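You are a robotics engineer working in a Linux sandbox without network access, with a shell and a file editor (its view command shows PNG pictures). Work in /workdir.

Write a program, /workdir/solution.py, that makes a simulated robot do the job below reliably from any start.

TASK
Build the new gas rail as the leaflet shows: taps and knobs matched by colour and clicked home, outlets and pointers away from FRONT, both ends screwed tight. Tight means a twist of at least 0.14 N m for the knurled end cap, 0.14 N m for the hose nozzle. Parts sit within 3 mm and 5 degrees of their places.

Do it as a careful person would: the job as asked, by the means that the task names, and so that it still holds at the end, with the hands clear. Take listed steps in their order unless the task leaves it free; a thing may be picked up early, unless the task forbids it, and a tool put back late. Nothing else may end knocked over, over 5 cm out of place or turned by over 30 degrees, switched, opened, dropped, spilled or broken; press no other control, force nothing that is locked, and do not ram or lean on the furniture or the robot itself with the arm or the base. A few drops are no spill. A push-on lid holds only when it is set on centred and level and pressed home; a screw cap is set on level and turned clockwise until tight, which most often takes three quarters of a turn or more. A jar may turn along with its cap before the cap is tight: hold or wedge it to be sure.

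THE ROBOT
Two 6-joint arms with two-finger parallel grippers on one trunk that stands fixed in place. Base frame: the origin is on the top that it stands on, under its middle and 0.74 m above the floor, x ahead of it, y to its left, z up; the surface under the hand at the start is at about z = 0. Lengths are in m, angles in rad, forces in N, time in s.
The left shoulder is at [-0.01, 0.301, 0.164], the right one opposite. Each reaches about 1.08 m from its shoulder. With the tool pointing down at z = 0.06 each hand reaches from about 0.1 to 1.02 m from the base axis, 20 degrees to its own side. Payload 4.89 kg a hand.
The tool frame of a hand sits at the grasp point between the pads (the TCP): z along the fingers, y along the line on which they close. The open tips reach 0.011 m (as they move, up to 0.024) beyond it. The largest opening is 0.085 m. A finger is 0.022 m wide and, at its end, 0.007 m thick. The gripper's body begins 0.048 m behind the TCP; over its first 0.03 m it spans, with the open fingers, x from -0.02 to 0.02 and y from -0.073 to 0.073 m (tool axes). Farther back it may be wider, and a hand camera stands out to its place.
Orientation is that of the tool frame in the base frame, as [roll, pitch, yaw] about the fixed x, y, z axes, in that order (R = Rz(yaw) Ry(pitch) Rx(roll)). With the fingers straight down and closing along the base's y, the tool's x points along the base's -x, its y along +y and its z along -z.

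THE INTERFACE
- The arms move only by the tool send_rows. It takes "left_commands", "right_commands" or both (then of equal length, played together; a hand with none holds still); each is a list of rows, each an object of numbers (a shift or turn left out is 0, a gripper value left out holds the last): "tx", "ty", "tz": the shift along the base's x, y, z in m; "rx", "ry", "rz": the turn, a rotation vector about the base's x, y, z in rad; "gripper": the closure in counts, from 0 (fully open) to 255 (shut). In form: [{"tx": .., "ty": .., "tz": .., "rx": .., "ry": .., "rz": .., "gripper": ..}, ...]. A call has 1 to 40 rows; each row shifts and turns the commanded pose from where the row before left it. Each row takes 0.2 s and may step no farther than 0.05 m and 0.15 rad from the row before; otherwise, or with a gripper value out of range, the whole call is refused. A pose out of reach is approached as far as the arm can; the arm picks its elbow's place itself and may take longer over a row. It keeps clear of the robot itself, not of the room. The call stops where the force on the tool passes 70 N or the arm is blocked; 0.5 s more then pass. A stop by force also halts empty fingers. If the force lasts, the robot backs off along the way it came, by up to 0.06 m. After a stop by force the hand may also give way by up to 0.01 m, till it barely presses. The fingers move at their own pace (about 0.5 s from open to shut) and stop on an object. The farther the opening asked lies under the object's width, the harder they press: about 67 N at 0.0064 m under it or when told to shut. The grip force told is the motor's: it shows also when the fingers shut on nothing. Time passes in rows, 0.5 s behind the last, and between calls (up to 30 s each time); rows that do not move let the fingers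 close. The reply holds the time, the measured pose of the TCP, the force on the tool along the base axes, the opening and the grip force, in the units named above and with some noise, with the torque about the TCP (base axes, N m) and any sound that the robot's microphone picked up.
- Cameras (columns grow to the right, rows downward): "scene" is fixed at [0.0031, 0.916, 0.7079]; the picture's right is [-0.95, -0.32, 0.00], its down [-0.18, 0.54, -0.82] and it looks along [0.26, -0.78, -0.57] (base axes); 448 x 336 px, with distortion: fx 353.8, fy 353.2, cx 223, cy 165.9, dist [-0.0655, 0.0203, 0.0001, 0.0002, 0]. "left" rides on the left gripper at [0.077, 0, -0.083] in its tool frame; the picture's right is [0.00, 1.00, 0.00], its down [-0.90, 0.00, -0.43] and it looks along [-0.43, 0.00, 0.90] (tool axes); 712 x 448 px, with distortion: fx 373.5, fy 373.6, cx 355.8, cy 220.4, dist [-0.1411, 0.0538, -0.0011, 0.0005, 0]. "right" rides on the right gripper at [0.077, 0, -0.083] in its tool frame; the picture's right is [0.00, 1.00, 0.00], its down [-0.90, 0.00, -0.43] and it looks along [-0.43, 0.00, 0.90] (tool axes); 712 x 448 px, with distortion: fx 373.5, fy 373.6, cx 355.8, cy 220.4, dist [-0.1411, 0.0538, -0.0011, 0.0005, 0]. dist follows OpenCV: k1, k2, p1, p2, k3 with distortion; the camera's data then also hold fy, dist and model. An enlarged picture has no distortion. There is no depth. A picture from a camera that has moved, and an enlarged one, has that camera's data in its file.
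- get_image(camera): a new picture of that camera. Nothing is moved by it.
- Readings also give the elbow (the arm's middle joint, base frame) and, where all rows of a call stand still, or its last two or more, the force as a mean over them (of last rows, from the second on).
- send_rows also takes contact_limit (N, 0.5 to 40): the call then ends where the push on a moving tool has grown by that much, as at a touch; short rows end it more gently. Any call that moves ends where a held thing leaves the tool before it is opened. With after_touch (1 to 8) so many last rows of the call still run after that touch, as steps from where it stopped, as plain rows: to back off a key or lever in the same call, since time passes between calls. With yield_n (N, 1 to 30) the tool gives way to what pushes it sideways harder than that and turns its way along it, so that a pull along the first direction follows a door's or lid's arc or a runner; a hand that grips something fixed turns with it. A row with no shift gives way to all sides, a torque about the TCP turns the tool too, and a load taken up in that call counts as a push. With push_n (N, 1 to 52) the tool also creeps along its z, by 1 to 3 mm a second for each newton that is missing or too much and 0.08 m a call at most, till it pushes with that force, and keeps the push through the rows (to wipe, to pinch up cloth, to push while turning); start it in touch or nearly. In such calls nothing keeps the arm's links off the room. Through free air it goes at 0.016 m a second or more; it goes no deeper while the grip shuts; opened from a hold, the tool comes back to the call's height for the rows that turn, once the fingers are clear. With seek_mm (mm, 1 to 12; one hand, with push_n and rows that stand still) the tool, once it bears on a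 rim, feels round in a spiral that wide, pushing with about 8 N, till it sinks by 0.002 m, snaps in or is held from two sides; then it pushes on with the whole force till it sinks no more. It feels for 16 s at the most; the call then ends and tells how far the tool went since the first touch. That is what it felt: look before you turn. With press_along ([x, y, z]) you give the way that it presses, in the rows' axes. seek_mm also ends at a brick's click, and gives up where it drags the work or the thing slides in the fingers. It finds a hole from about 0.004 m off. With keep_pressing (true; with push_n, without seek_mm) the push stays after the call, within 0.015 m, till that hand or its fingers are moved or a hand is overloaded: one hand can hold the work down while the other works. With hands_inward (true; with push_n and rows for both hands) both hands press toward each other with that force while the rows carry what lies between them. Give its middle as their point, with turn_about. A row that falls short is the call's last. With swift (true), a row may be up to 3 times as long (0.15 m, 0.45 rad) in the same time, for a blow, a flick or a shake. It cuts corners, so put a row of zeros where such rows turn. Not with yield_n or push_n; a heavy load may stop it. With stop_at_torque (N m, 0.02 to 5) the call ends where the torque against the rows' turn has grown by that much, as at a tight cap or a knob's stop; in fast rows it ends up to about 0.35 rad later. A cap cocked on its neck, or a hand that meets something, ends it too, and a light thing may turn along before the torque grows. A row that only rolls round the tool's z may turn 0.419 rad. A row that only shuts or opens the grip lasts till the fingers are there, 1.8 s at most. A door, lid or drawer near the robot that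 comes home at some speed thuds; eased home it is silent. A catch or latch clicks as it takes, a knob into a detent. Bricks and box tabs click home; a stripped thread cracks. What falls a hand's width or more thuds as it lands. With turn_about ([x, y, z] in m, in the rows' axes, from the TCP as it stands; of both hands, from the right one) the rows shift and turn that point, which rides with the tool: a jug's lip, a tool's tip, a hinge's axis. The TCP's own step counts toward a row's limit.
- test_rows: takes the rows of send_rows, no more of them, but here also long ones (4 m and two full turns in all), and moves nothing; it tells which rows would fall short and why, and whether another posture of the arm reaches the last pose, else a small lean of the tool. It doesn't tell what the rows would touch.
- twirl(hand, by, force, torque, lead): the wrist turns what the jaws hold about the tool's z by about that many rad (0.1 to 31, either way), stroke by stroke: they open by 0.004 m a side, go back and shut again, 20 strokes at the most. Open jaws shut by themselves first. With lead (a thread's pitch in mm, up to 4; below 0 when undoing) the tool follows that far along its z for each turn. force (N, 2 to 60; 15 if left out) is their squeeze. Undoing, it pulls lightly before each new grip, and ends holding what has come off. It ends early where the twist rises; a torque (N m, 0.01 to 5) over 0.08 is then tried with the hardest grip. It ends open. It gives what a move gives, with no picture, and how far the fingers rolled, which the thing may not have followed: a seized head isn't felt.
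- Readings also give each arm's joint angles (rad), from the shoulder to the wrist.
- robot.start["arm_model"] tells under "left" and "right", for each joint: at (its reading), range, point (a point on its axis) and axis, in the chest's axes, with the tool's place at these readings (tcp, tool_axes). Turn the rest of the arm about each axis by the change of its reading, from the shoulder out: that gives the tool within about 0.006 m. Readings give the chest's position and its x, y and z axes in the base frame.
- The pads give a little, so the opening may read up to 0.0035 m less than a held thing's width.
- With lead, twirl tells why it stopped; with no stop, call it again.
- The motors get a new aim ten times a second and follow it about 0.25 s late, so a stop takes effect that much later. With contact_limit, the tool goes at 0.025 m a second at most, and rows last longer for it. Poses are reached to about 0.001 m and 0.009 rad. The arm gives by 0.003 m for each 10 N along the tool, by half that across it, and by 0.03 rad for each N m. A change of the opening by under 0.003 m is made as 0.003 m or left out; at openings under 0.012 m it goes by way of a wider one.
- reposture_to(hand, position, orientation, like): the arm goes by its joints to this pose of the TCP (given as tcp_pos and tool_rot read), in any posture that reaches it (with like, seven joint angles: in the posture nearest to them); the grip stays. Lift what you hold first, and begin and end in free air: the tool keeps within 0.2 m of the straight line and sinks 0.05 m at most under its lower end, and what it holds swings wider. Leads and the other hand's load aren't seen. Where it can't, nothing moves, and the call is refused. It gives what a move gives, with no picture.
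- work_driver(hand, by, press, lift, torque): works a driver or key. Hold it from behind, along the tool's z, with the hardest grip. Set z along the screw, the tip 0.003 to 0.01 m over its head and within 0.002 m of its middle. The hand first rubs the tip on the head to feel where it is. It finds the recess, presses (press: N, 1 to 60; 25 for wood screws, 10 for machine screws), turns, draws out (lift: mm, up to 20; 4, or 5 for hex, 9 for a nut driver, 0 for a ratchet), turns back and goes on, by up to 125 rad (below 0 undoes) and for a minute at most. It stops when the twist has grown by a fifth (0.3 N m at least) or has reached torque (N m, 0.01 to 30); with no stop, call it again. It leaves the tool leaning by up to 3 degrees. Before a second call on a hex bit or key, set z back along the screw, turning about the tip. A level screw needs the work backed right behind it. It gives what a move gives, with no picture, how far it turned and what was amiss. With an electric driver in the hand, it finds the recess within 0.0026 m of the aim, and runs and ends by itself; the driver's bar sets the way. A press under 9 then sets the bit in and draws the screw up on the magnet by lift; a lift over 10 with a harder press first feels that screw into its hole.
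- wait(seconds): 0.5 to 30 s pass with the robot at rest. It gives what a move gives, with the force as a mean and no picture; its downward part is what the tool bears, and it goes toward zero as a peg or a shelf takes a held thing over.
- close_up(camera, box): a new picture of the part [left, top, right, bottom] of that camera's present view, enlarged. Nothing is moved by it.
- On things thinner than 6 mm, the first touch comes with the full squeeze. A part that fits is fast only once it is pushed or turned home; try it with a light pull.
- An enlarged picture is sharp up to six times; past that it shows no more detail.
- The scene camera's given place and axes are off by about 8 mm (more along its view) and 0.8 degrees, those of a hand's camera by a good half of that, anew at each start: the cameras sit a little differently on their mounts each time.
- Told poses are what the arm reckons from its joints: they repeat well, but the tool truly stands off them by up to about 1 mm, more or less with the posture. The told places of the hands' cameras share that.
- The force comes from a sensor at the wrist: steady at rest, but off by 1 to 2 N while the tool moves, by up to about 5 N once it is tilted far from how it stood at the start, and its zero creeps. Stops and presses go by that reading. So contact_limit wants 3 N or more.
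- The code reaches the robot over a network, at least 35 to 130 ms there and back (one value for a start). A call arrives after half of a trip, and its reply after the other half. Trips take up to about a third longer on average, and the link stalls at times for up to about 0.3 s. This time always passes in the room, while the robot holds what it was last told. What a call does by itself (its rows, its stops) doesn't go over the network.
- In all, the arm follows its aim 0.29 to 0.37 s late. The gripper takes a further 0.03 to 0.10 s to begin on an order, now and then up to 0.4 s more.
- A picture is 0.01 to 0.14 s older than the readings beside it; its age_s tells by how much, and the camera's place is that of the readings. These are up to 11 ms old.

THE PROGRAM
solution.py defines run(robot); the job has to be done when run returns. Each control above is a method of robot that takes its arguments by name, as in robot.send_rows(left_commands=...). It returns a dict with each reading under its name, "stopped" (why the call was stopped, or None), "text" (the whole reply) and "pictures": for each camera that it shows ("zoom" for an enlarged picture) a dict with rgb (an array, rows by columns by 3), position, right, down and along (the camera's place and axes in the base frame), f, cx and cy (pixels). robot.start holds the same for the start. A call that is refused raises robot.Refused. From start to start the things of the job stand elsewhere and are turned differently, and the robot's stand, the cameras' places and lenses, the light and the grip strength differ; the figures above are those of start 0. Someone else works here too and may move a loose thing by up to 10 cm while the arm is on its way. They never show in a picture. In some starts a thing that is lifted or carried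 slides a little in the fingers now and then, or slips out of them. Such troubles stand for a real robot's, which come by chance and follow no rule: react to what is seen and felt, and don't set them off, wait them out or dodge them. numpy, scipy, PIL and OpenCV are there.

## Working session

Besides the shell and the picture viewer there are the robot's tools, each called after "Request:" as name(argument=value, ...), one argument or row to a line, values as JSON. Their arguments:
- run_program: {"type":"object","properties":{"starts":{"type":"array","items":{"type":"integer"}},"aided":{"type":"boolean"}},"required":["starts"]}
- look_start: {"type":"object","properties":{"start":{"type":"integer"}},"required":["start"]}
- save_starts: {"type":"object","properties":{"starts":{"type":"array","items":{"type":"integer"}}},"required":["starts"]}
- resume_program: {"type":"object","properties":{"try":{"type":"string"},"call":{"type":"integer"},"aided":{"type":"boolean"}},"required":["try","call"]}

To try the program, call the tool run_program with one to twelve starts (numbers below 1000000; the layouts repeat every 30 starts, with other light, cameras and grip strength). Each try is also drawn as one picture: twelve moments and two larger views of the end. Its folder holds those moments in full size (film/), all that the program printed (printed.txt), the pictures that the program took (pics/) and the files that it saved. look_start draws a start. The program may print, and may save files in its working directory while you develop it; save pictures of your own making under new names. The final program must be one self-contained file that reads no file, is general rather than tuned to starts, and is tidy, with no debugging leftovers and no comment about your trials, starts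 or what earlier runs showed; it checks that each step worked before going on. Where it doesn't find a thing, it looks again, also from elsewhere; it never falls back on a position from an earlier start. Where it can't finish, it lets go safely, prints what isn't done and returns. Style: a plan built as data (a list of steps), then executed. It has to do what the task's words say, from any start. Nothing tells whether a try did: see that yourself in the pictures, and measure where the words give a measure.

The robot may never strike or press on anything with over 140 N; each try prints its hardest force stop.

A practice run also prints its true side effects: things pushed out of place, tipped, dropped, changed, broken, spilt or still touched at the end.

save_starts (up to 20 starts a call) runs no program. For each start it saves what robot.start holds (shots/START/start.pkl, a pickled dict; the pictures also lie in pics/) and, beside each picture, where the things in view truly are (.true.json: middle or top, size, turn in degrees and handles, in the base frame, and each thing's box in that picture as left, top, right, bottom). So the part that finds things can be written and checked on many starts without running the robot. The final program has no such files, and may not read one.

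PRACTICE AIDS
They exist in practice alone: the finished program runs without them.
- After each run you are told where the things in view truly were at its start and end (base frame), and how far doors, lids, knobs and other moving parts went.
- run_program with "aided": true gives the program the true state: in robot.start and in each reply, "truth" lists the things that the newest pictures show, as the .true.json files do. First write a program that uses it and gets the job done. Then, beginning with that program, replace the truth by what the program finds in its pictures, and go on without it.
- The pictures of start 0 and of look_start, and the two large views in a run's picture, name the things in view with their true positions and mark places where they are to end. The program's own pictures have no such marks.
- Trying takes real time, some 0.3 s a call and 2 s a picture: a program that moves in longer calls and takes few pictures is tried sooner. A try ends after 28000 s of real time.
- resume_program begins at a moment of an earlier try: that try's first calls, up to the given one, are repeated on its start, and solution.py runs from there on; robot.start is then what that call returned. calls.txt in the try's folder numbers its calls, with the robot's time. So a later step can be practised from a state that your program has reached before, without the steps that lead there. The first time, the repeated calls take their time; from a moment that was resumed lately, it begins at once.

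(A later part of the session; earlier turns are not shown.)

```bash
cd /workdir && cat main.py | sed -n 1,620p
```

```text
"""Builds the gas rail: nozzle and end cap screwed on, then taps, ignition switches and knobs."""
from dataclasses import dataclass
from functools import cached_property, partial
from itertools import product, tee
from operator import attrgetter, itemgetter

import cv2
import numpy as np
from numpy.linalg import inv, norm
from scipy.ndimage import binary_fill_holes
from scipy.optimize import least_squares
from scipy.spatial import ConvexHull
from scipy.spatial.transform import Rotation


# ---------------------------------------------------------------- geometry

MM = 1e-3
DEG = np.pi / 180
X, Y, Z = np.eye(3)


def turn(vector):
    return Rotation.from_rotvec(vector).as_matrix()


def turn_between(before, after):
    """Rotation vector, in base axes, that takes one frame's axes to the other's."""
    return Rotation.from_matrix(after[:3, :3] @ before[:3, :3].T).as_rotvec()


def frame(position=(0, 0, 0), rotation=np.eye(3)):
    result = np.zeros(np.broadcast_shapes(np.shape(position)[:-1], rotation.shape[:-2]) + (4, 4))
    result[..., :3, :3], result[..., :3, 3], result[..., 3, 3] = rotation, position, 1
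    return result


def spins(count):
    """Frames turned about z in equal steps, once round."""
    return frame(rotation=turn(np.outer(np.arange(count) * 2 * np.pi / count, Z)))


def shifted(pose, shift):
    return frame(shift) @ pose


def apply(pose, points):
    """The points as placed by a pose, or by each of a stack of poses."""
    return points @ np.swapaxes(pose[..., :3, :3], -1, -2) + (pose[:3, 3] if pose.ndim == 2 else pose[:, None, :3, 3])


def unit(vectors):
    return vectors / (norm(vectors, axis=-1, keepdims=True) + 1e-12)


def angle(a, b):
    return np.arccos(np.clip(unit(a) @ unit(b), -1, 1))


def align(a, b):
    """The smallest rotation that takes direction a to direction b."""
    axis = np.cross(a, b)
    return turn(unit(axis if norm(axis) > 1e-9 else np.cross(a, [.3, .5, .8])) * angle(a, b))


def ramp(value, zero, one):
    return np.clip((value - zero) / (one - zero), 0, 1)


# ---------------------------------------------------------------- shapes (measures in mm)

def ring(radius, z, y=0, count=36):
    a = np.linspace(0, 2 * np.pi, count + 1)
    return np.c_[radius * np.cos(a), y + radius * np.sin(a), np.full(count + 1, z)] * MM


def lathe(*profile, y=0):
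    return np.vstack([ring(radius, z, y)[:-1] for radius, z in profile])


def block(low, high, rounding=0):
    corners = np.array(list(product(*zip(np.add(low, rounding), np.subtract(high, rounding)))))
    outward = np.array(list(product((-1, 1), repeat=3)))
    fan = unit(np.array(list(product((0, 1), repeat=3)))[1:]) * rounding
    return (corners[:, None] + outward[:, None] * fan).reshape(-1, 3) * MM


def rectangle(x0, x1, y0, y1, z):
    return np.array([[x0, y0, z], [x1, y0, z], [x1, y1, z], [x0, y1, z], [x0, y0, z]]) * MM


def resample(line, pitch):
    """Evenly spaced points of a polyline, and its direction at each."""
    run = np.r_[0, np.cumsum(norm(np.diff(line, axis=0), axis=1))]
    at = np.arange(pitch / 2, run[-1], pitch)
    i = np.searchsorted(run, at) - 1
    direction = unit(line[i + 1] - line[i])
    return line[i] + direction * (at - run[i])[:, None], direction


def dots(*lines):
    return np.vstack([resample(line, 3 * MM)[0] for line in lines])


class Shape:
    """A rigid thing in its own frame: convex solids, lines on them and spots of known colour."""

    def __init__(self, solids, lines=(), spots=(), pitch=1.0):
        self.solids, self.lines, self.pitch = solids, lines, pitch * MM
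        self.creases = [resample(line, self.pitch) for line in lines]
        self.faces = [np.unique(np.float32(ConvexHull(s).equations.round(6)), axis=0) for s in solids]
        self.points = np.vstack(solids or lines)
        bulk = solids[0] if solids else self.points
        self.middle = (bulk.min(0) + bulk.max(0)) / 2
        self.surface = spots[0][0] if spots else None    # what most of it looks like
        self.spots = [(name, points, np.array([self.outward(p) for p in points])) for name, points in spots]

    def outward(self, point):
        nearest = [faces[(faces @ np.r_[point, 1]).argmax()] for faces in self.faces]
        return min(nearest, key=lambda face: face @ np.r_[point, 1])[:3]

    def hides(self, points, eye):
        hidden, starts, rays = np.zeros(len(points), bool), np.float32(points.T), np.float32((eye - points).T)
        for faces in self.faces:
            climb = faces[:, :3] @ rays + 1e-12
            cross = -(faces[:, :3] @ starts + faces[:, 3:] + 0.2 * MM) / climb
            hidden |= (cross * (climb < 0)).max(0) < np.where(climb > 0, cross, 1).min(0)
        return hidden

    def outline(self, eye):
        """The edge points that are seen from the eye, and the edges' directions."""
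        pieces = list(self.creases)
        for solid in self.solids:
            seen = (solid - eye) @ align(Z, solid.mean(0) - eye)
            hull = cv2.convexHull(np.float32(seen[:, :2] / seen[:, 2:] * 1e3), returnPoints=False).ravel()
            pieces.append(resample(solid[np.r_[hull, hull[0]]], self.pitch))
        points, directions = map(np.vstack, zip(*pieces))
        keep = ~self.hides(points, eye)
        return points[keep], directions[keep]

    def surfaces(self, eye, up):
        """For each kind of surface, the spots of it that are seen from the eye."""
        for name, points, outward in self.spots:
            seen = outward @ unit(eye) > (0.6 if name == 'ribbed' else 0.25)
            if name == 'steel':    # it is a mirror, and looks like steel only where it faces the ceiling
                seen &= outward @ up > 0.8
            yield name, points[seen][~self.hides(points[seen], eye)]


def assembly(things):
    """The outline of several things as one shape; each is given as a shape and its pose."""
    return Shape([apply(pose, solid) for shape, pose in things for solid in shape.solids],
                 [apply(pose, line) for shape, pose in things for line in shape.lines], pitch=1.5)


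DOWN = np.diag([-1.0, 1, -1])    # the tool's axes when it points straight down
COLOURS = ('blue', 'green', 'white')
SOCKET_Y = dict(blue=75, green=0, white=-75)
STUD_Y = dict(nozzle=-140, cap=140)


def rail_shape():
    """The manifold on its plate; x points away from FRONT, z = 0 is the table."""
    solids = [block((-40, -165, 12), (40, 165, 24), 1.5), block((-12, -155, 46), (12, 155, 70), 2)]
    lines = []
    for size, y in enumerate(SOCKET_Y.values()):
        solids.append(lathe((12, 70), (12, 83), (11, 84), y=y))
        lines += [ring(6 + size, 84, y), ring(12, 72, y), ring(12, 81, y)]
    for y in STUD_Y.values():
        solids += [lathe((11, 70), (11, 74), y=y), lathe((6, 74), (6, 88.5), (5, 90), y=y)]
        lines += [ring(11, 74, y), ring(5, 90, y)]
    return Shape(solids, lines, [('plate', dots(rectangle(-34, 34, -110, 110, 24))),
                                 ('label', dots(rectangle(-34, -22, -153, -126, 24)))], pitch=2)


def cap_shape():
    return Shape([lathe((12.3, 0), (13, 0.8), (13, 21), (12.1, 22.2))],
                 [ring(12.1, 22.2), ring(13, 21), ring(13, 17.6), ring(12.3, 0), ring(6.7, 0)],
                 [('steel', dots(ring(8, 22.2), ring(3, 22.2), ring(13, 7), ring(13, 13), ring(9.5, 0))),
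                  ('plain', dots(ring(6.7, 22.2))), ('hollow', dots(ring(6.7, 0))), ('plain', dots(ring(9.5, 0))),
                  ('ribbed', dots(*(ring(13, z) for z in (4, 7, 10, 13))))])


def nozzle_shape():
    barb = [lathe((5.7, z), (4.6, z + 7)) for z in (21.4, 28.4, 35.4, 42.4)]
    return Shape([lathe((12.6, 0), (13.5, 1), (13.5, 20.4), (12.6, 21.4))] + barb,
                 [ring(14.3, 8.3), ring(14.3, 13.3), ring(5.8, 0), ring(12.6, 21.4), ring(4.6, 49.4), ring(3, 49.4)],
                 [('brass', dots(ring(13.5, 4), ring(9, 21.4))), ('red', dots(ring(14.3, 10.8))),
                  ('brass', dots(*(ring(5.2, z) for z in (25, 32, 39, 46))))])


def switch_shape():
    return Shape([lathe((14.5, 0), (14.9, .4), (14.9, 10.8), (14.5, 11.2))],
                 [ring(5.2, 11.2), ring(5.2, 0), ring(14.9, 5.6), ring(14.5, 11.2), ring(14.5, 0)],
                 [('red', dots(ring(10, 11.2), ring(10, 0), ring(14.9, 2.5), ring(14.9, 8.5)))])


def tap_shape(colour):
    size = COLOURS.index(colour)
    a, stem = 12 + size / 2, 5 + size

    def outlet(points):
        return points @ align(X, Z) + (a * X + 10.3 * Z) * MM

    nut = np.vstack([ring(6.8, z, count=6) for z in (0, 6.3)])
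    band = [rectangle(-a - .2, a + .2, -a - .2, a + .2, z) for z in (13.6, 14.6, 15.6, 16.6, 17.6)]
    return Shape([block((-a, -a, 0), (a, a, 24), 1.5), lathe((4, 24), (4, 48), (3.3, 49)),
                  lathe((stem, -12), (stem, 0)), outlet(nut), outlet(lathe((4.6, 6.3), (4.6, 16)))],
                 [ring(3.3, 49), band[0], band[4], ring(stem + .2, -6.9), ring(stem + .2, -4.7)],
                 [('brass', dots(rectangle(-a, a, -a, a, 7), rectangle(-8, 8, -8, 8, 24), ring(4, 36))),
                  ('brass', outlet(dots(*(ring(4.6, z) for z in (8, 11, 14))))),
                  (colour, dots(*band[1:4]))])


def knob_shape(colour):
    r = 16 + 2.5 * COLOURS.index(colour)
    return Shape([lathe((r, 0), (r, 11.5), (r - 3.5, 16)), block((2.5 - r, -5.5, 14), (r - 2.5, 5.5, 27), 2)],
                 [rectangle(0, r - 4, -2.6, 2.6, 27), ring(r, 11.5), ring(r, 0), ring(4.5, 0)],
                 [('black', dots(ring(r - 5, 16), ring(r - 2, 14), ring(r - 5, 0), rectangle(5 - r, -2, -1, 1, 27))),
                  (colour, dots(rectangle(2, r - 6, -.8, .8, 27)))])


RAIL = rail_shape()
PLATE = Shape(RAIL.solids[:1])
POSTS = [block((-22, y - 8, 24), (22, y + 8, 62)) for y in (-108.5, 108.5)]
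MANIFOLD = Shape(RAIL.solids[1:] + POSTS)
BOARD = Shape([block((-155, -400, 0), (155, 400, 12)), block((-120, 225, 12), (100, 275, 28))], pitch=4)

# The long edges of the open hand's pads, in the tool's frame.
PADS = Shape([], [np.array([[x, side * y, -24], [x, side * y, 5]]) * MM
                  for x, y in ((10.5, 44.4), (10.5, 49.4), (-9.5, 41.9)) for side in (1, -1)])

# The robot's own mast, in the base frame: its foot, its bracket, and the room over which its pole leans back.
MAST = [lathe((60, 0), (60, 110)), block((-130, -28, 0), (80, 28, 120)), block((-450, -25, 0), (25, 25, 1100))]

# Room round the board that is kept clear of: the table, the wall and the leaflets behind, and things at either end.
SURROUNDINGS = [block((-900, -900, -10), (900, 900, 0)), block((360, -1200, 0), (900, 1200, 1500)),
                np.vstack([rectangle(173, 500, -700, 700, 0), rectangle(320, 500, -700, 700, 270)]),
                block((-160, -900, 0), (300, -403, 85)), block((-160, -900, 0), (300, -430, 125)),
                block((-100, 475, 0), (300, 900, 50)), block((-200, 600, 0), (300, 900, 150))]


def hand_shape(opening):
    """The fingers, in the tool's frame, as far as they hide things from the hand's camera."""
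    half, tip = opening / MM / 2, finger_reach(opening) / MM
    pad = block((-11.5, half, tip - 1), (11.5, half + 8, tip)), block((-12, half, tip - 39), (12, half + 16, tip - 36))
    link = block((-20, half + 2, tip - 40), (20, half + 24, tip - 36)), block((-20, 10, -65), (20, 73, -50))
    return Shape([np.vstack(piece) * [1, side, 1] for piece in (pad, link) for side in (1, -1)])


def hand_balls(opening):
    """Balls that cover the hand, its camera and the wrist: x, y, z and radius in the tool's frame."""
    half, tip = opening / MM / 2, finger_reach(opening) / MM
    profile = (0, 0), (7.5, 0), (4, 9), (11, 18), (14, 34)
    finger = [(x, half + y, tip - z, 0) for x in (-11, 0, 11) for y, z in profile]
    finger += [(x, half + 8, tip - 45, 6) for x in (-14, 0, 14)] + [(x, half + 25, tip - 51, 8) for x in (-6, 6)]
    finger += [(0, 43 + half / 2, -52, 14), (0, 56, -78, 14), (0, 15, -93, 31)]
    body = [(0, 0, -z, radius) for z, radius in ((125, 42), (165, 42), (205, 45), (242, 60))]
    camera = [(85, 0, -98, 22), (58, 0, -115, 18), (-38, 0, -100, 24)]
    return np.vstack([finger, np.multiply(finger, [1, -1, 1, 1]), body, camera]) * MM


def finger_reach(opening):
    """How far the finger tips reach beyond the TCP."""
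    return np.interp(opening, [0.035, 0.05, 0.07, 0.085], [0.024, 0.021, 0.0165, 0.011])


# ---------------------------------------------------------------- the parts

@dataclass(eq=False)
class Handle:
    """A place where the pads can bear on a part."""
    closing: str       # 'faces': along the part's y; 'ends': along its z; 'round': from any side
    width: float       # between the pads
    patch: np.ndarray  # where they should bear, midway between them; the finger tips stay above its lower edge
    cost: float = 0

    @property
    def top_grips(self):
        """The poses, in the part's frame, in which a hand holds it from straight above."""
        height = self.patch[:, 2].min() + finger_reach(self.width) + 0.0025
        return spins(24 if self.closing == 'round' else 2) @ frame(height * Z, DOWN)


def handle(closing, width, low, high, half=0, cost=0):
    spots = product(np.linspace(-half, half, 5 if half else 1), [0], np.linspace(low, high, 9))
    return Handle(closing, width * MM, np.array(list(spots)) * MM, cost)


def leaning(*degrees):
    return [np.cos(a * DEG) * Z + np.sin(a * DEG) * X for a in degrees]


def dome(*rows):
    """Directions in rings round z; each ring is given by its angle from z and its count."""
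    return np.vstack([ring(np.sin(a * DEG), np.cos(a * DEG), count=count)[:-1] / MM for a, count in rows])


@dataclass(eq=False)
class Kind:
    """A sort of part. Its frame has z up and x along its outlet or pointer, as it sits on the rail."""
    name: str
    family: str
    shape: Shape
    rests: list      # its own directions that commonly point up while it lies loose, the likeliest first
    handles: list    # the first one is for fastening it
    entry: float     # the height at which it meets its seat
    home: float      # the height at which it is fast

    def __post_init__(self):
        self.round = self.family in ('nozzle', 'cap', 'switch')
        self.body = self.shape.points[self.shape.points[:, 2] >= 0]    # without the stem, which stands in a hole
        low, high = self.shape.points[:, 2].min() / MM, self.shape.points[:, 2].max() / MM
        self.handles.append(Handle('ends', (high - low) * MM, ring(2, (low + high) / 2, count=8), 0.5))

    @property
    def steady(self):
        """A tilt from which it surely drops back onto its foot."""
        return 0.75 * np.arctan2(2 * self.body[self.body[:, 2] == 0, 0].max(), self.body[:, 2].max())

    @property
    def proud(self):
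        """How far above its home it rests before it is fastened."""
        return dict(nozzle=5, cap=5, switch=0.5, tap=1, knob=1.5)[self.family] * MM


NOZZLE = Kind('hose nozzle', 'nozzle', nozzle_shape(), leaning(90, 107, 0),
              [handle('round', 27, 1, 20), handle('round', 10.5, 24, 47, cost=0.8)], 0.090, 0.074)
CAP = Kind('end cap', 'cap', cap_shape(), leaning(0, 90, 180), [handle('round', 26, 1, 21)], 0.090, 0.074)
SWITCH = Kind('ignition switch', 'switch', switch_shape(), leaning(0, 20, 35, 50, 90),
              [handle('round', 30, 0, 11)], 0.133, 0.108)
TAPS = {colour: Kind(f'{colour} tap', 'tap', tap_shape(colour), [Z],
                     [handle('faces', 24.5 + size, 2, 22, 9), handle('round', 8, 26, 47, cost=1)], 0.096, 0.084)
        for size, colour in enumerate(COLOURS)}
KNOBS = {colour: Kind(f'{colour} knob', 'knob', knob_shape(colour), [Z],
                      [handle('faces', 11, 17.5, 26, 9), handle('round', 32 + 5 * size, 0, 11, cost=1)], 0.133, 0.1215)
         for size, colour in enumerate(COLOURS)}
KINDS = [NOZZLE, CAP, SWITCH, *TAPS.values(), *KNOBS.values()]


@dataclass(eq=False)
class Thing:
    """A part that has been seen."""
    kind: Kind
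    pose: np.ndarray
    score: float = 1.0
    studied: bool = False    # from several sides

    @property
    def middle(self):
        return apply(self.pose, self.kind.shape.middle)

    @property
    def upright(self):
        return angle(self.pose[:3, 2], Z) < 30 * DEG


@dataclass(eq=False)
class Seat:
    """A place on the rail, and the kind of part that belongs there."""
    kind: Kind
    y: float

    def pose(self, rail):
        return rail @ frame([0, self.y * MM, self.kind.home])

    @property
    def spins(self):
        return spins(24 if self.kind.round else 1)


# ---------------------------------------------------------------- vision

WOOD = np.array([0.22, 0.35])    # log(R/G), log(G/B) of the work board in neutral light
SEEN, LIKELY, SURE = 0.2, 0.28, 0.45    # scores from which a part counts as such
HUE_WEIGHTS = np.float32([[.45, .45, .45], [1.2, -1.2, 0], [.7, .7, -1.4]])    # hue counts more than shade

TESTS = dict(
    red=lambda a, b, l, e: ramp(a, .45, .75) * ramp(b, .75, .5),
    brass=lambda a, b, l, e: ramp(b, .42, .62) * ramp(a, .65, .45),
    blue=lambda a, b, l, e: ramp(b, .1, -.15),
    green=lambda a, b, l, e: ramp(a, .25, .1) * ramp(b - a, .35, .55),
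    white=lambda a, b, l, e: ramp(b, .5, .3) * ramp(b, -.25, -.1) * ramp(a, -.2, -.08) * ramp(l, -.7, -.4),
    steel=lambda a, b, l, e: ramp(a + b, .5, .35) * ramp(a + b, -.12, -.02) * ramp(l, -.9, -.6),
    black=lambda a, b, l, e: ramp(l, -.3, -.6) * ramp(a + b, .55, .35) * ramp(a + b, -.15, -.05),
    plate=lambda a, b, l, e: ramp(b, .2, -.1),
    label=lambda a, b, l, e: ramp(a, .15, .4) * ramp(b, .5, .3),
    plain=lambda a, b, l, e: ramp(e, .008, .004),
    hollow=lambda a, b, l, e: ramp(e, .003, .007))


def lens_matrix(picture):
    return np.array([[picture['f'], 0, picture['cx']], [0, picture.get('fy', picture['f']), picture['cy']], [0, 0, 1]])


def sample(image, pixels, how=cv2.INTER_NEAREST):
    """The image's values at a pixel, or at a list or table of pixels."""
    if not np.size(pixels):
        return np.zeros(pixels.shape[:-1] + image.shape[2:])
    values = cv2.remap(image, np.array(pixels, np.float32, ndmin=3), None, how, borderMode=cv2.BORDER_REPLICATE)
    return values.reshape(pixels.shape[:-1] + image.shape[2:])


class Camera:
    """What has been learnt about a hand's camera: the error of its mount and its colour cast."""

    def __init__(self):
        self.mount = frame()
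        self.tint = np.array([0, 0, 4.65])


class View:
    """A picture, freed of its lens's distortion, and the place from which it was taken."""

    def __init__(self, picture, camera):
        axes = np.c_[picture['right'], picture['down'], picture['along']]
        self.camera, self.told = camera, frame(picture['position'], Rotation.from_matrix(axes).as_matrix())
        self.rgb, self.lens = picture['rgb'], lens_matrix(picture)
        self.free = np.pad(np.ones(np.subtract(self.rgb.shape[:2], 6), np.uint8), 3)    # where nothing is in the way
        if np.any(picture.get('dist', 0)):
            self.lens = self.lens @ np.diag([0.92, 0.92, 1])
            maps = cv2.initUndistortRectifyMap(lens_matrix(picture), np.array(picture['dist']), None, self.lens,
                                               self.free.shape[::-1], cv2.CV_32FC1)
            self.rgb = cv2.remap(self.rgb, *maps, cv2.INTER_CUBIC, borderMode=cv2.BORDER_REPLICATE)
            self.free &= cv2.remap(self.free, *maps, cv2.INTER_NEAREST)
        self.roots = cv2.GaussianBlur(np.sqrt(np.float32(self.rgb) / 255), (0, 0), 0.8)
        self.smooth = cv2.transform(self.roots, HUE_WEIGHTS)
        self.maps = {}

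    @property
    def pose(self):
        return self.told @ self.camera.mount

    def pixels(self, points):
        seen = apply(inv(self.pose), points) @ self.lens.T
        return seen[..., :2] / seen[..., 2:].clip(0.01)

    def ground(self, pixels, z):
        """Where the rays through these pixels come to the height z."""
        rays, eye = np.insert(pixels, 2, 1, -1) @ (self.pose[:3, :3] @ inv(self.lens)).T, self.pose[:3, 3]
        return eye + rays * ((z - eye[2]) / rays[..., 2:].clip(None, -1e-3))

    def scale(self, points):
        """Pixels per mm at these points."""
        return self.lens[0, 0] * MM / apply(inv(self.pose), points)[..., 2].clip(0.01)

    @property
    def bench_scale(self):
        return self.scale(self.ground(self.lens[:2, 2], 0.02))

    def share_shown(self, shape, pose):
        return sample(self.free, self.outline(shape, pose)[1]).mean()

    def silhouette(self, things):
        mask = np.zeros_like(self.free)
        for shape, pose in things:
            for solid in shape.solids:
                cv2.fillConvexPoly(mask, cv2.convexHull(np.int32(self.pixels(apply(pose, solid)))), 1)
        return mask

    def hide(self, things):
        """Notes that these things, each a shape and its pose, stand in the way."""
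        self.free &= 1 - self.silhouette(things)
        return self

    def shows(self, points):
        return sample(self.free, self.pixels(points)) > 0

    @cached_property
    def tones(self):
        red, green, blue = cv2.split(np.log(255 * self.roots ** 2 + 4))
        tones = red - green, green - blue, (red + green + blue) / 3
        grey = cv2.GaussianBlur(sum(cv2.split(self.roots)) / 3, (0, 0), 1)
        busy = cv2.GaussianBlur(cv2.magnitude(cv2.Sobel(grey, -1, 1, 0), cv2.Sobel(grey, -1, 0, 1)) / 8, (0, 0), 2)
        return [tone - np.float32(tint) for tone, tint in zip(tones, self.camera.tint)] + [busy]

    def colour(self, name, reach=0):
        """How well each pixel, or the best one within reach of it, passes a test."""
        if (name, reach) not in self.maps:
            self.maps[name, reach] = cv2.dilate(TESTS[name](*self.tones), np.ones((2 * reach + 1,) * 2))
        return self.maps[name, reach]

    def grain(self, blur, spread=0):
        """The direction of the edges at each pixel, as the cosine and sine of twice its angle."""
        key = max(0.5, 2 ** (round(2 * np.log2(blur + 0.1)) / 2)), max(0.7, round(spread))
        if key not in self.maps:
            image = cv2.GaussianBlur(self.smooth, (0, 0), key[0])
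            gx, gy = (cv2.Sobel(image, -1, *order, scale=(key[0] + 1) / 8) for order in ((1, 0), (0, 1)))
            xx, xy, yy = (cv2.GaussianBlur(sum(cv2.split(term)), (0, 0), key[1])
                          for term in (gx * gx, gx * gy, gy * gy))
            self.maps[key] = np.dstack([xx - yy, 2 * xy]) / (xx + yy + 0.015 ** 2)[..., None]
        return self.maps[key]

    def normals(self, points, directions):
        return unit(self.pixels(points + 0.1 * MM * directions) - self.pixels(points))[:, ::-1] * [-1, 1]

    def outline(self, shape, pose):
        """The edge points that face the camera, in the shape's own frame; their pixels, and the normals there."""
        points, directions = shape.outline(apply(inv(pose), self.pose[:3, 3]))
        placed = apply(pose, points)
        return points, self.pixels(placed), self.normals(placed, directions @ pose[:3, :3].T)

    def edges(self, pixels, normals, reach):
        """How far along each normal the nearest strong edge lies, and how sure that is."""
        shares = np.linspace(-1, 1, 25)
        at = np.float32(pixels[:, None] + (shares * reach[:, None])[..., None] * normals[:, None])
        across, along = np.float32(normals[:, None]), np.float32(normals[:, None, ::-1] * [-1, 1])
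        slope = norm(sum(sign / 4.2 * sample(self.smooth, at + 0.7 * sign * across + side * along, cv2.INTER_LINEAR)
                         for sign, side in product((-1, 1), (-2, 0, 2))), axis=2)
        before, here, after = slope[:, :-2], slope[:, 1:-1], slope[:, 2:]
        merit = (here >= before) * (here > after) * np.sqrt(here) * np.exp(-1.5 * shares[1:-1] ** 2)
        best = np.arange(len(pixels)), merit.argmax(1)
        a, b, c = before[best], here[best], after[best]
        offset = reach * (shares[1 + best[1]] + ((a - c) / (2 * (a - 2 * b + c) - 1e-9)).clip(-.5, .5) / 12)
        return offset, (merit[best] > 0) * ramp(b, 0.006, 0.025) * sample(self.free, pixels)


def agreement(view, shape, pose, blur, shifts=np.zeros((1, 2)), every=1):
    """How well edges and surfaces bear out the shape at this pose (0 to 1), for each shift of the picture."""
    def mean(values, pixels, doubt):
        pixels = np.float32(pixels) + np.float32(shifts)[:, None]
        free = sample(view.free, pixels)
        return (values(pixels) * free).sum(1) / (free.sum(1) + doubt), ramp(free.sum(1), 0, 8 / every)

    def lined_up(grain, normals):
        wanted = np.float32(np.c_[normals[:, 0] ** 2 - normals[:, 1] ** 2, 2 * normals.prod(1)])
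        return lambda pixels: np.einsum('spc,pc->sp', sample(grain, pixels), wanted).clip(-0.3)

    _, pixels, normals = (part[::every] for part in view.outline(shape, pose))
    scale = view.scale(apply(pose, shape.middle))
    result = mean(lined_up(view.grain(blur * scale), normals), pixels, 0.04 / shape.pitch / every)[0].clip(0)
    for name, points in shape.surfaces(apply(inv(pose), view.pose[:3, 3]), pose[2, :3]):
        points = apply(pose, points[::every])
        if name == 'ribbed':
            values = lined_up(view.grain(0, scale), view.normals(points, pose[:3, 2]))
        else:
            values = partial(sample, view.colour(name, int(blur * scale)))
        share, seen = mean(values, view.pixels(points), 1e-6)
        result *= 1 - 0.7 * seen * ramp(share, 0.6, 0.1)
    return result


def score(view, shape, pose):
    return agreement(view, shape, pose, 0.2)[0]


def slide(view, shape, pose, reach, step):
    """Slides the shape across the picture, by up to reach mm, to where it agrees best."""
    middle = apply(pose, shape.middle)
    steps = np.arange(-reach, reach + 0.1, step) * view.scale(middle)
    shifts = np.array(list(product(steps, steps)))
    merit = agreement(view, shape, pose, 0.45 * step, shifts, every=2)
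    return merit.max(), shifted(pose, view.ground(view.pixels(middle) + shifts[merit.argmax()], middle[2]) - middle)


def nudged(pose, pivot, change, axes=np.eye(3)):
    """The pose shifted (mm) along and turned (degrees) about the axes, round the pivot."""
    return frame(pivot + axes @ change[:3] * MM, turn(axes @ change[3:] * DEG)) @ shifted(pose, -pivot)


def departure(shape, guess, pose, axes):
    """The nudge, round the shape's middle, that takes the guess to the pose."""
    shift = apply(pose, shape.middle) - apply(guess, shape.middle)
    return np.r_[shift @ axes / MM, turn_between(guess, pose) @ axes / DEG]


def pull(view, shape, pose, reach, axes):
    """The normal equations for the nudge that takes the outline onto the nearest edges within reach mm."""
    points, pixels, normals = view.outline(shape, pose)
    placed = apply(pose, points)
    scale, arms = view.scale(placed), placed - apply(pose, shape.middle)
    offset, weight = view.edges(pixels, normals, np.maximum(reach * scale, 2))
    motions = np.r_[axes.T[:, None] * MM + 0 * arms, np.cross(axes.T[:, None] * DEG, arms)]
    slopes = ((view.pixels(placed + 0.01 * motions) - pixels) * normals).sum(2) / 0.01 / scale
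    weight = weight / (1 + (offset / scale / (0.3 * reach)) ** 2) * 0.6 * shape.pitch / MM
    return slopes * weight @ np.c_[slopes.T, offset / scale]


def refine(views, shape, guess, slack, reaches=(2, 1.5, 1, 0.7, 0.5), axes=np.eye(3), start=None):
    """Draws the outline onto the pictures' edges; slack is how far the guess may be off (mm, degrees)."""
    pivot, stiffness = apply(guess, shape.middle), 1 / np.square(slack)
    pose = guess if start is None else start
    change = departure(shape, guess, pose, axes)
    for reach in reaches:
        equations = sum(pull(view, shape, pose, reach, axes) for view in views)
        change = change + np.linalg.solve(np.diag(stiffness) + equations[:, :6], equations[:, 6] - change * stiffness)
        pose = nudged(guess, pivot, change, axes)
    return pose


def polish(views, shape, guesses, slack, rounds=8):
    """Refines each guess, then shakes the best one out of false fits; returns its score and pose."""
    def attempt(guess, start):
        pose = refine(views, shape, guess, slack, start=start)
        return np.mean([score(view, shape, pose) for view in views]), pose, guess

    chance = np.random.default_rng(0)
    best = max((attempt(guess, guess) for guess in guesses), key=itemgetter(0))
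    for _ in range(rounds):
        shake = chance.normal(size=6) * np.minimum(slack, [1.2, 1.2, 1.2, 4, 4, 4])
        best = max(best, attempt(best[2], nudged(best[1], apply(best[1], shape.middle), shake)), key=itemgetter(0))
    return best[:2]


def fit_held(view, shape, expected, axes):
    """The score and the pose of a held part, which may have slid a little along the pads or pitched between them."""
    shape, middle = Shape(shape.solids, shape.lines), apply(expected, shape.middle)

    def merit(pose, blur=0.2):
        doubt = norm(departure(shape, expected, pose, axes) / [4, 4, 7, 9, 9, 9])
        return agreement(view, shape, pose, blur)[0] * np.exp(-doubt ** 2 / 2)

    starts = [nudged(expected, middle, np.array([x, 0, z, 0, pitch, 0]), axes)
              for x, z, pitch in product((-4, -2, 0, 2, 4), (-4, -2, 0, 2, 4, 6, 8), (-12, -6, 0, 6, 12))]
    starts = [expected, *sorted(starts, key=partial(merit, blur=0.5))[-8:]]
    fits = [refine([view], shape, expected, [1.5, 1, 2, 0.4, 3, 0.4], axes=axes, start=start) for start in starts]
    pose = max(fits, key=merit)
    return score(view, shape, pose), pose
```

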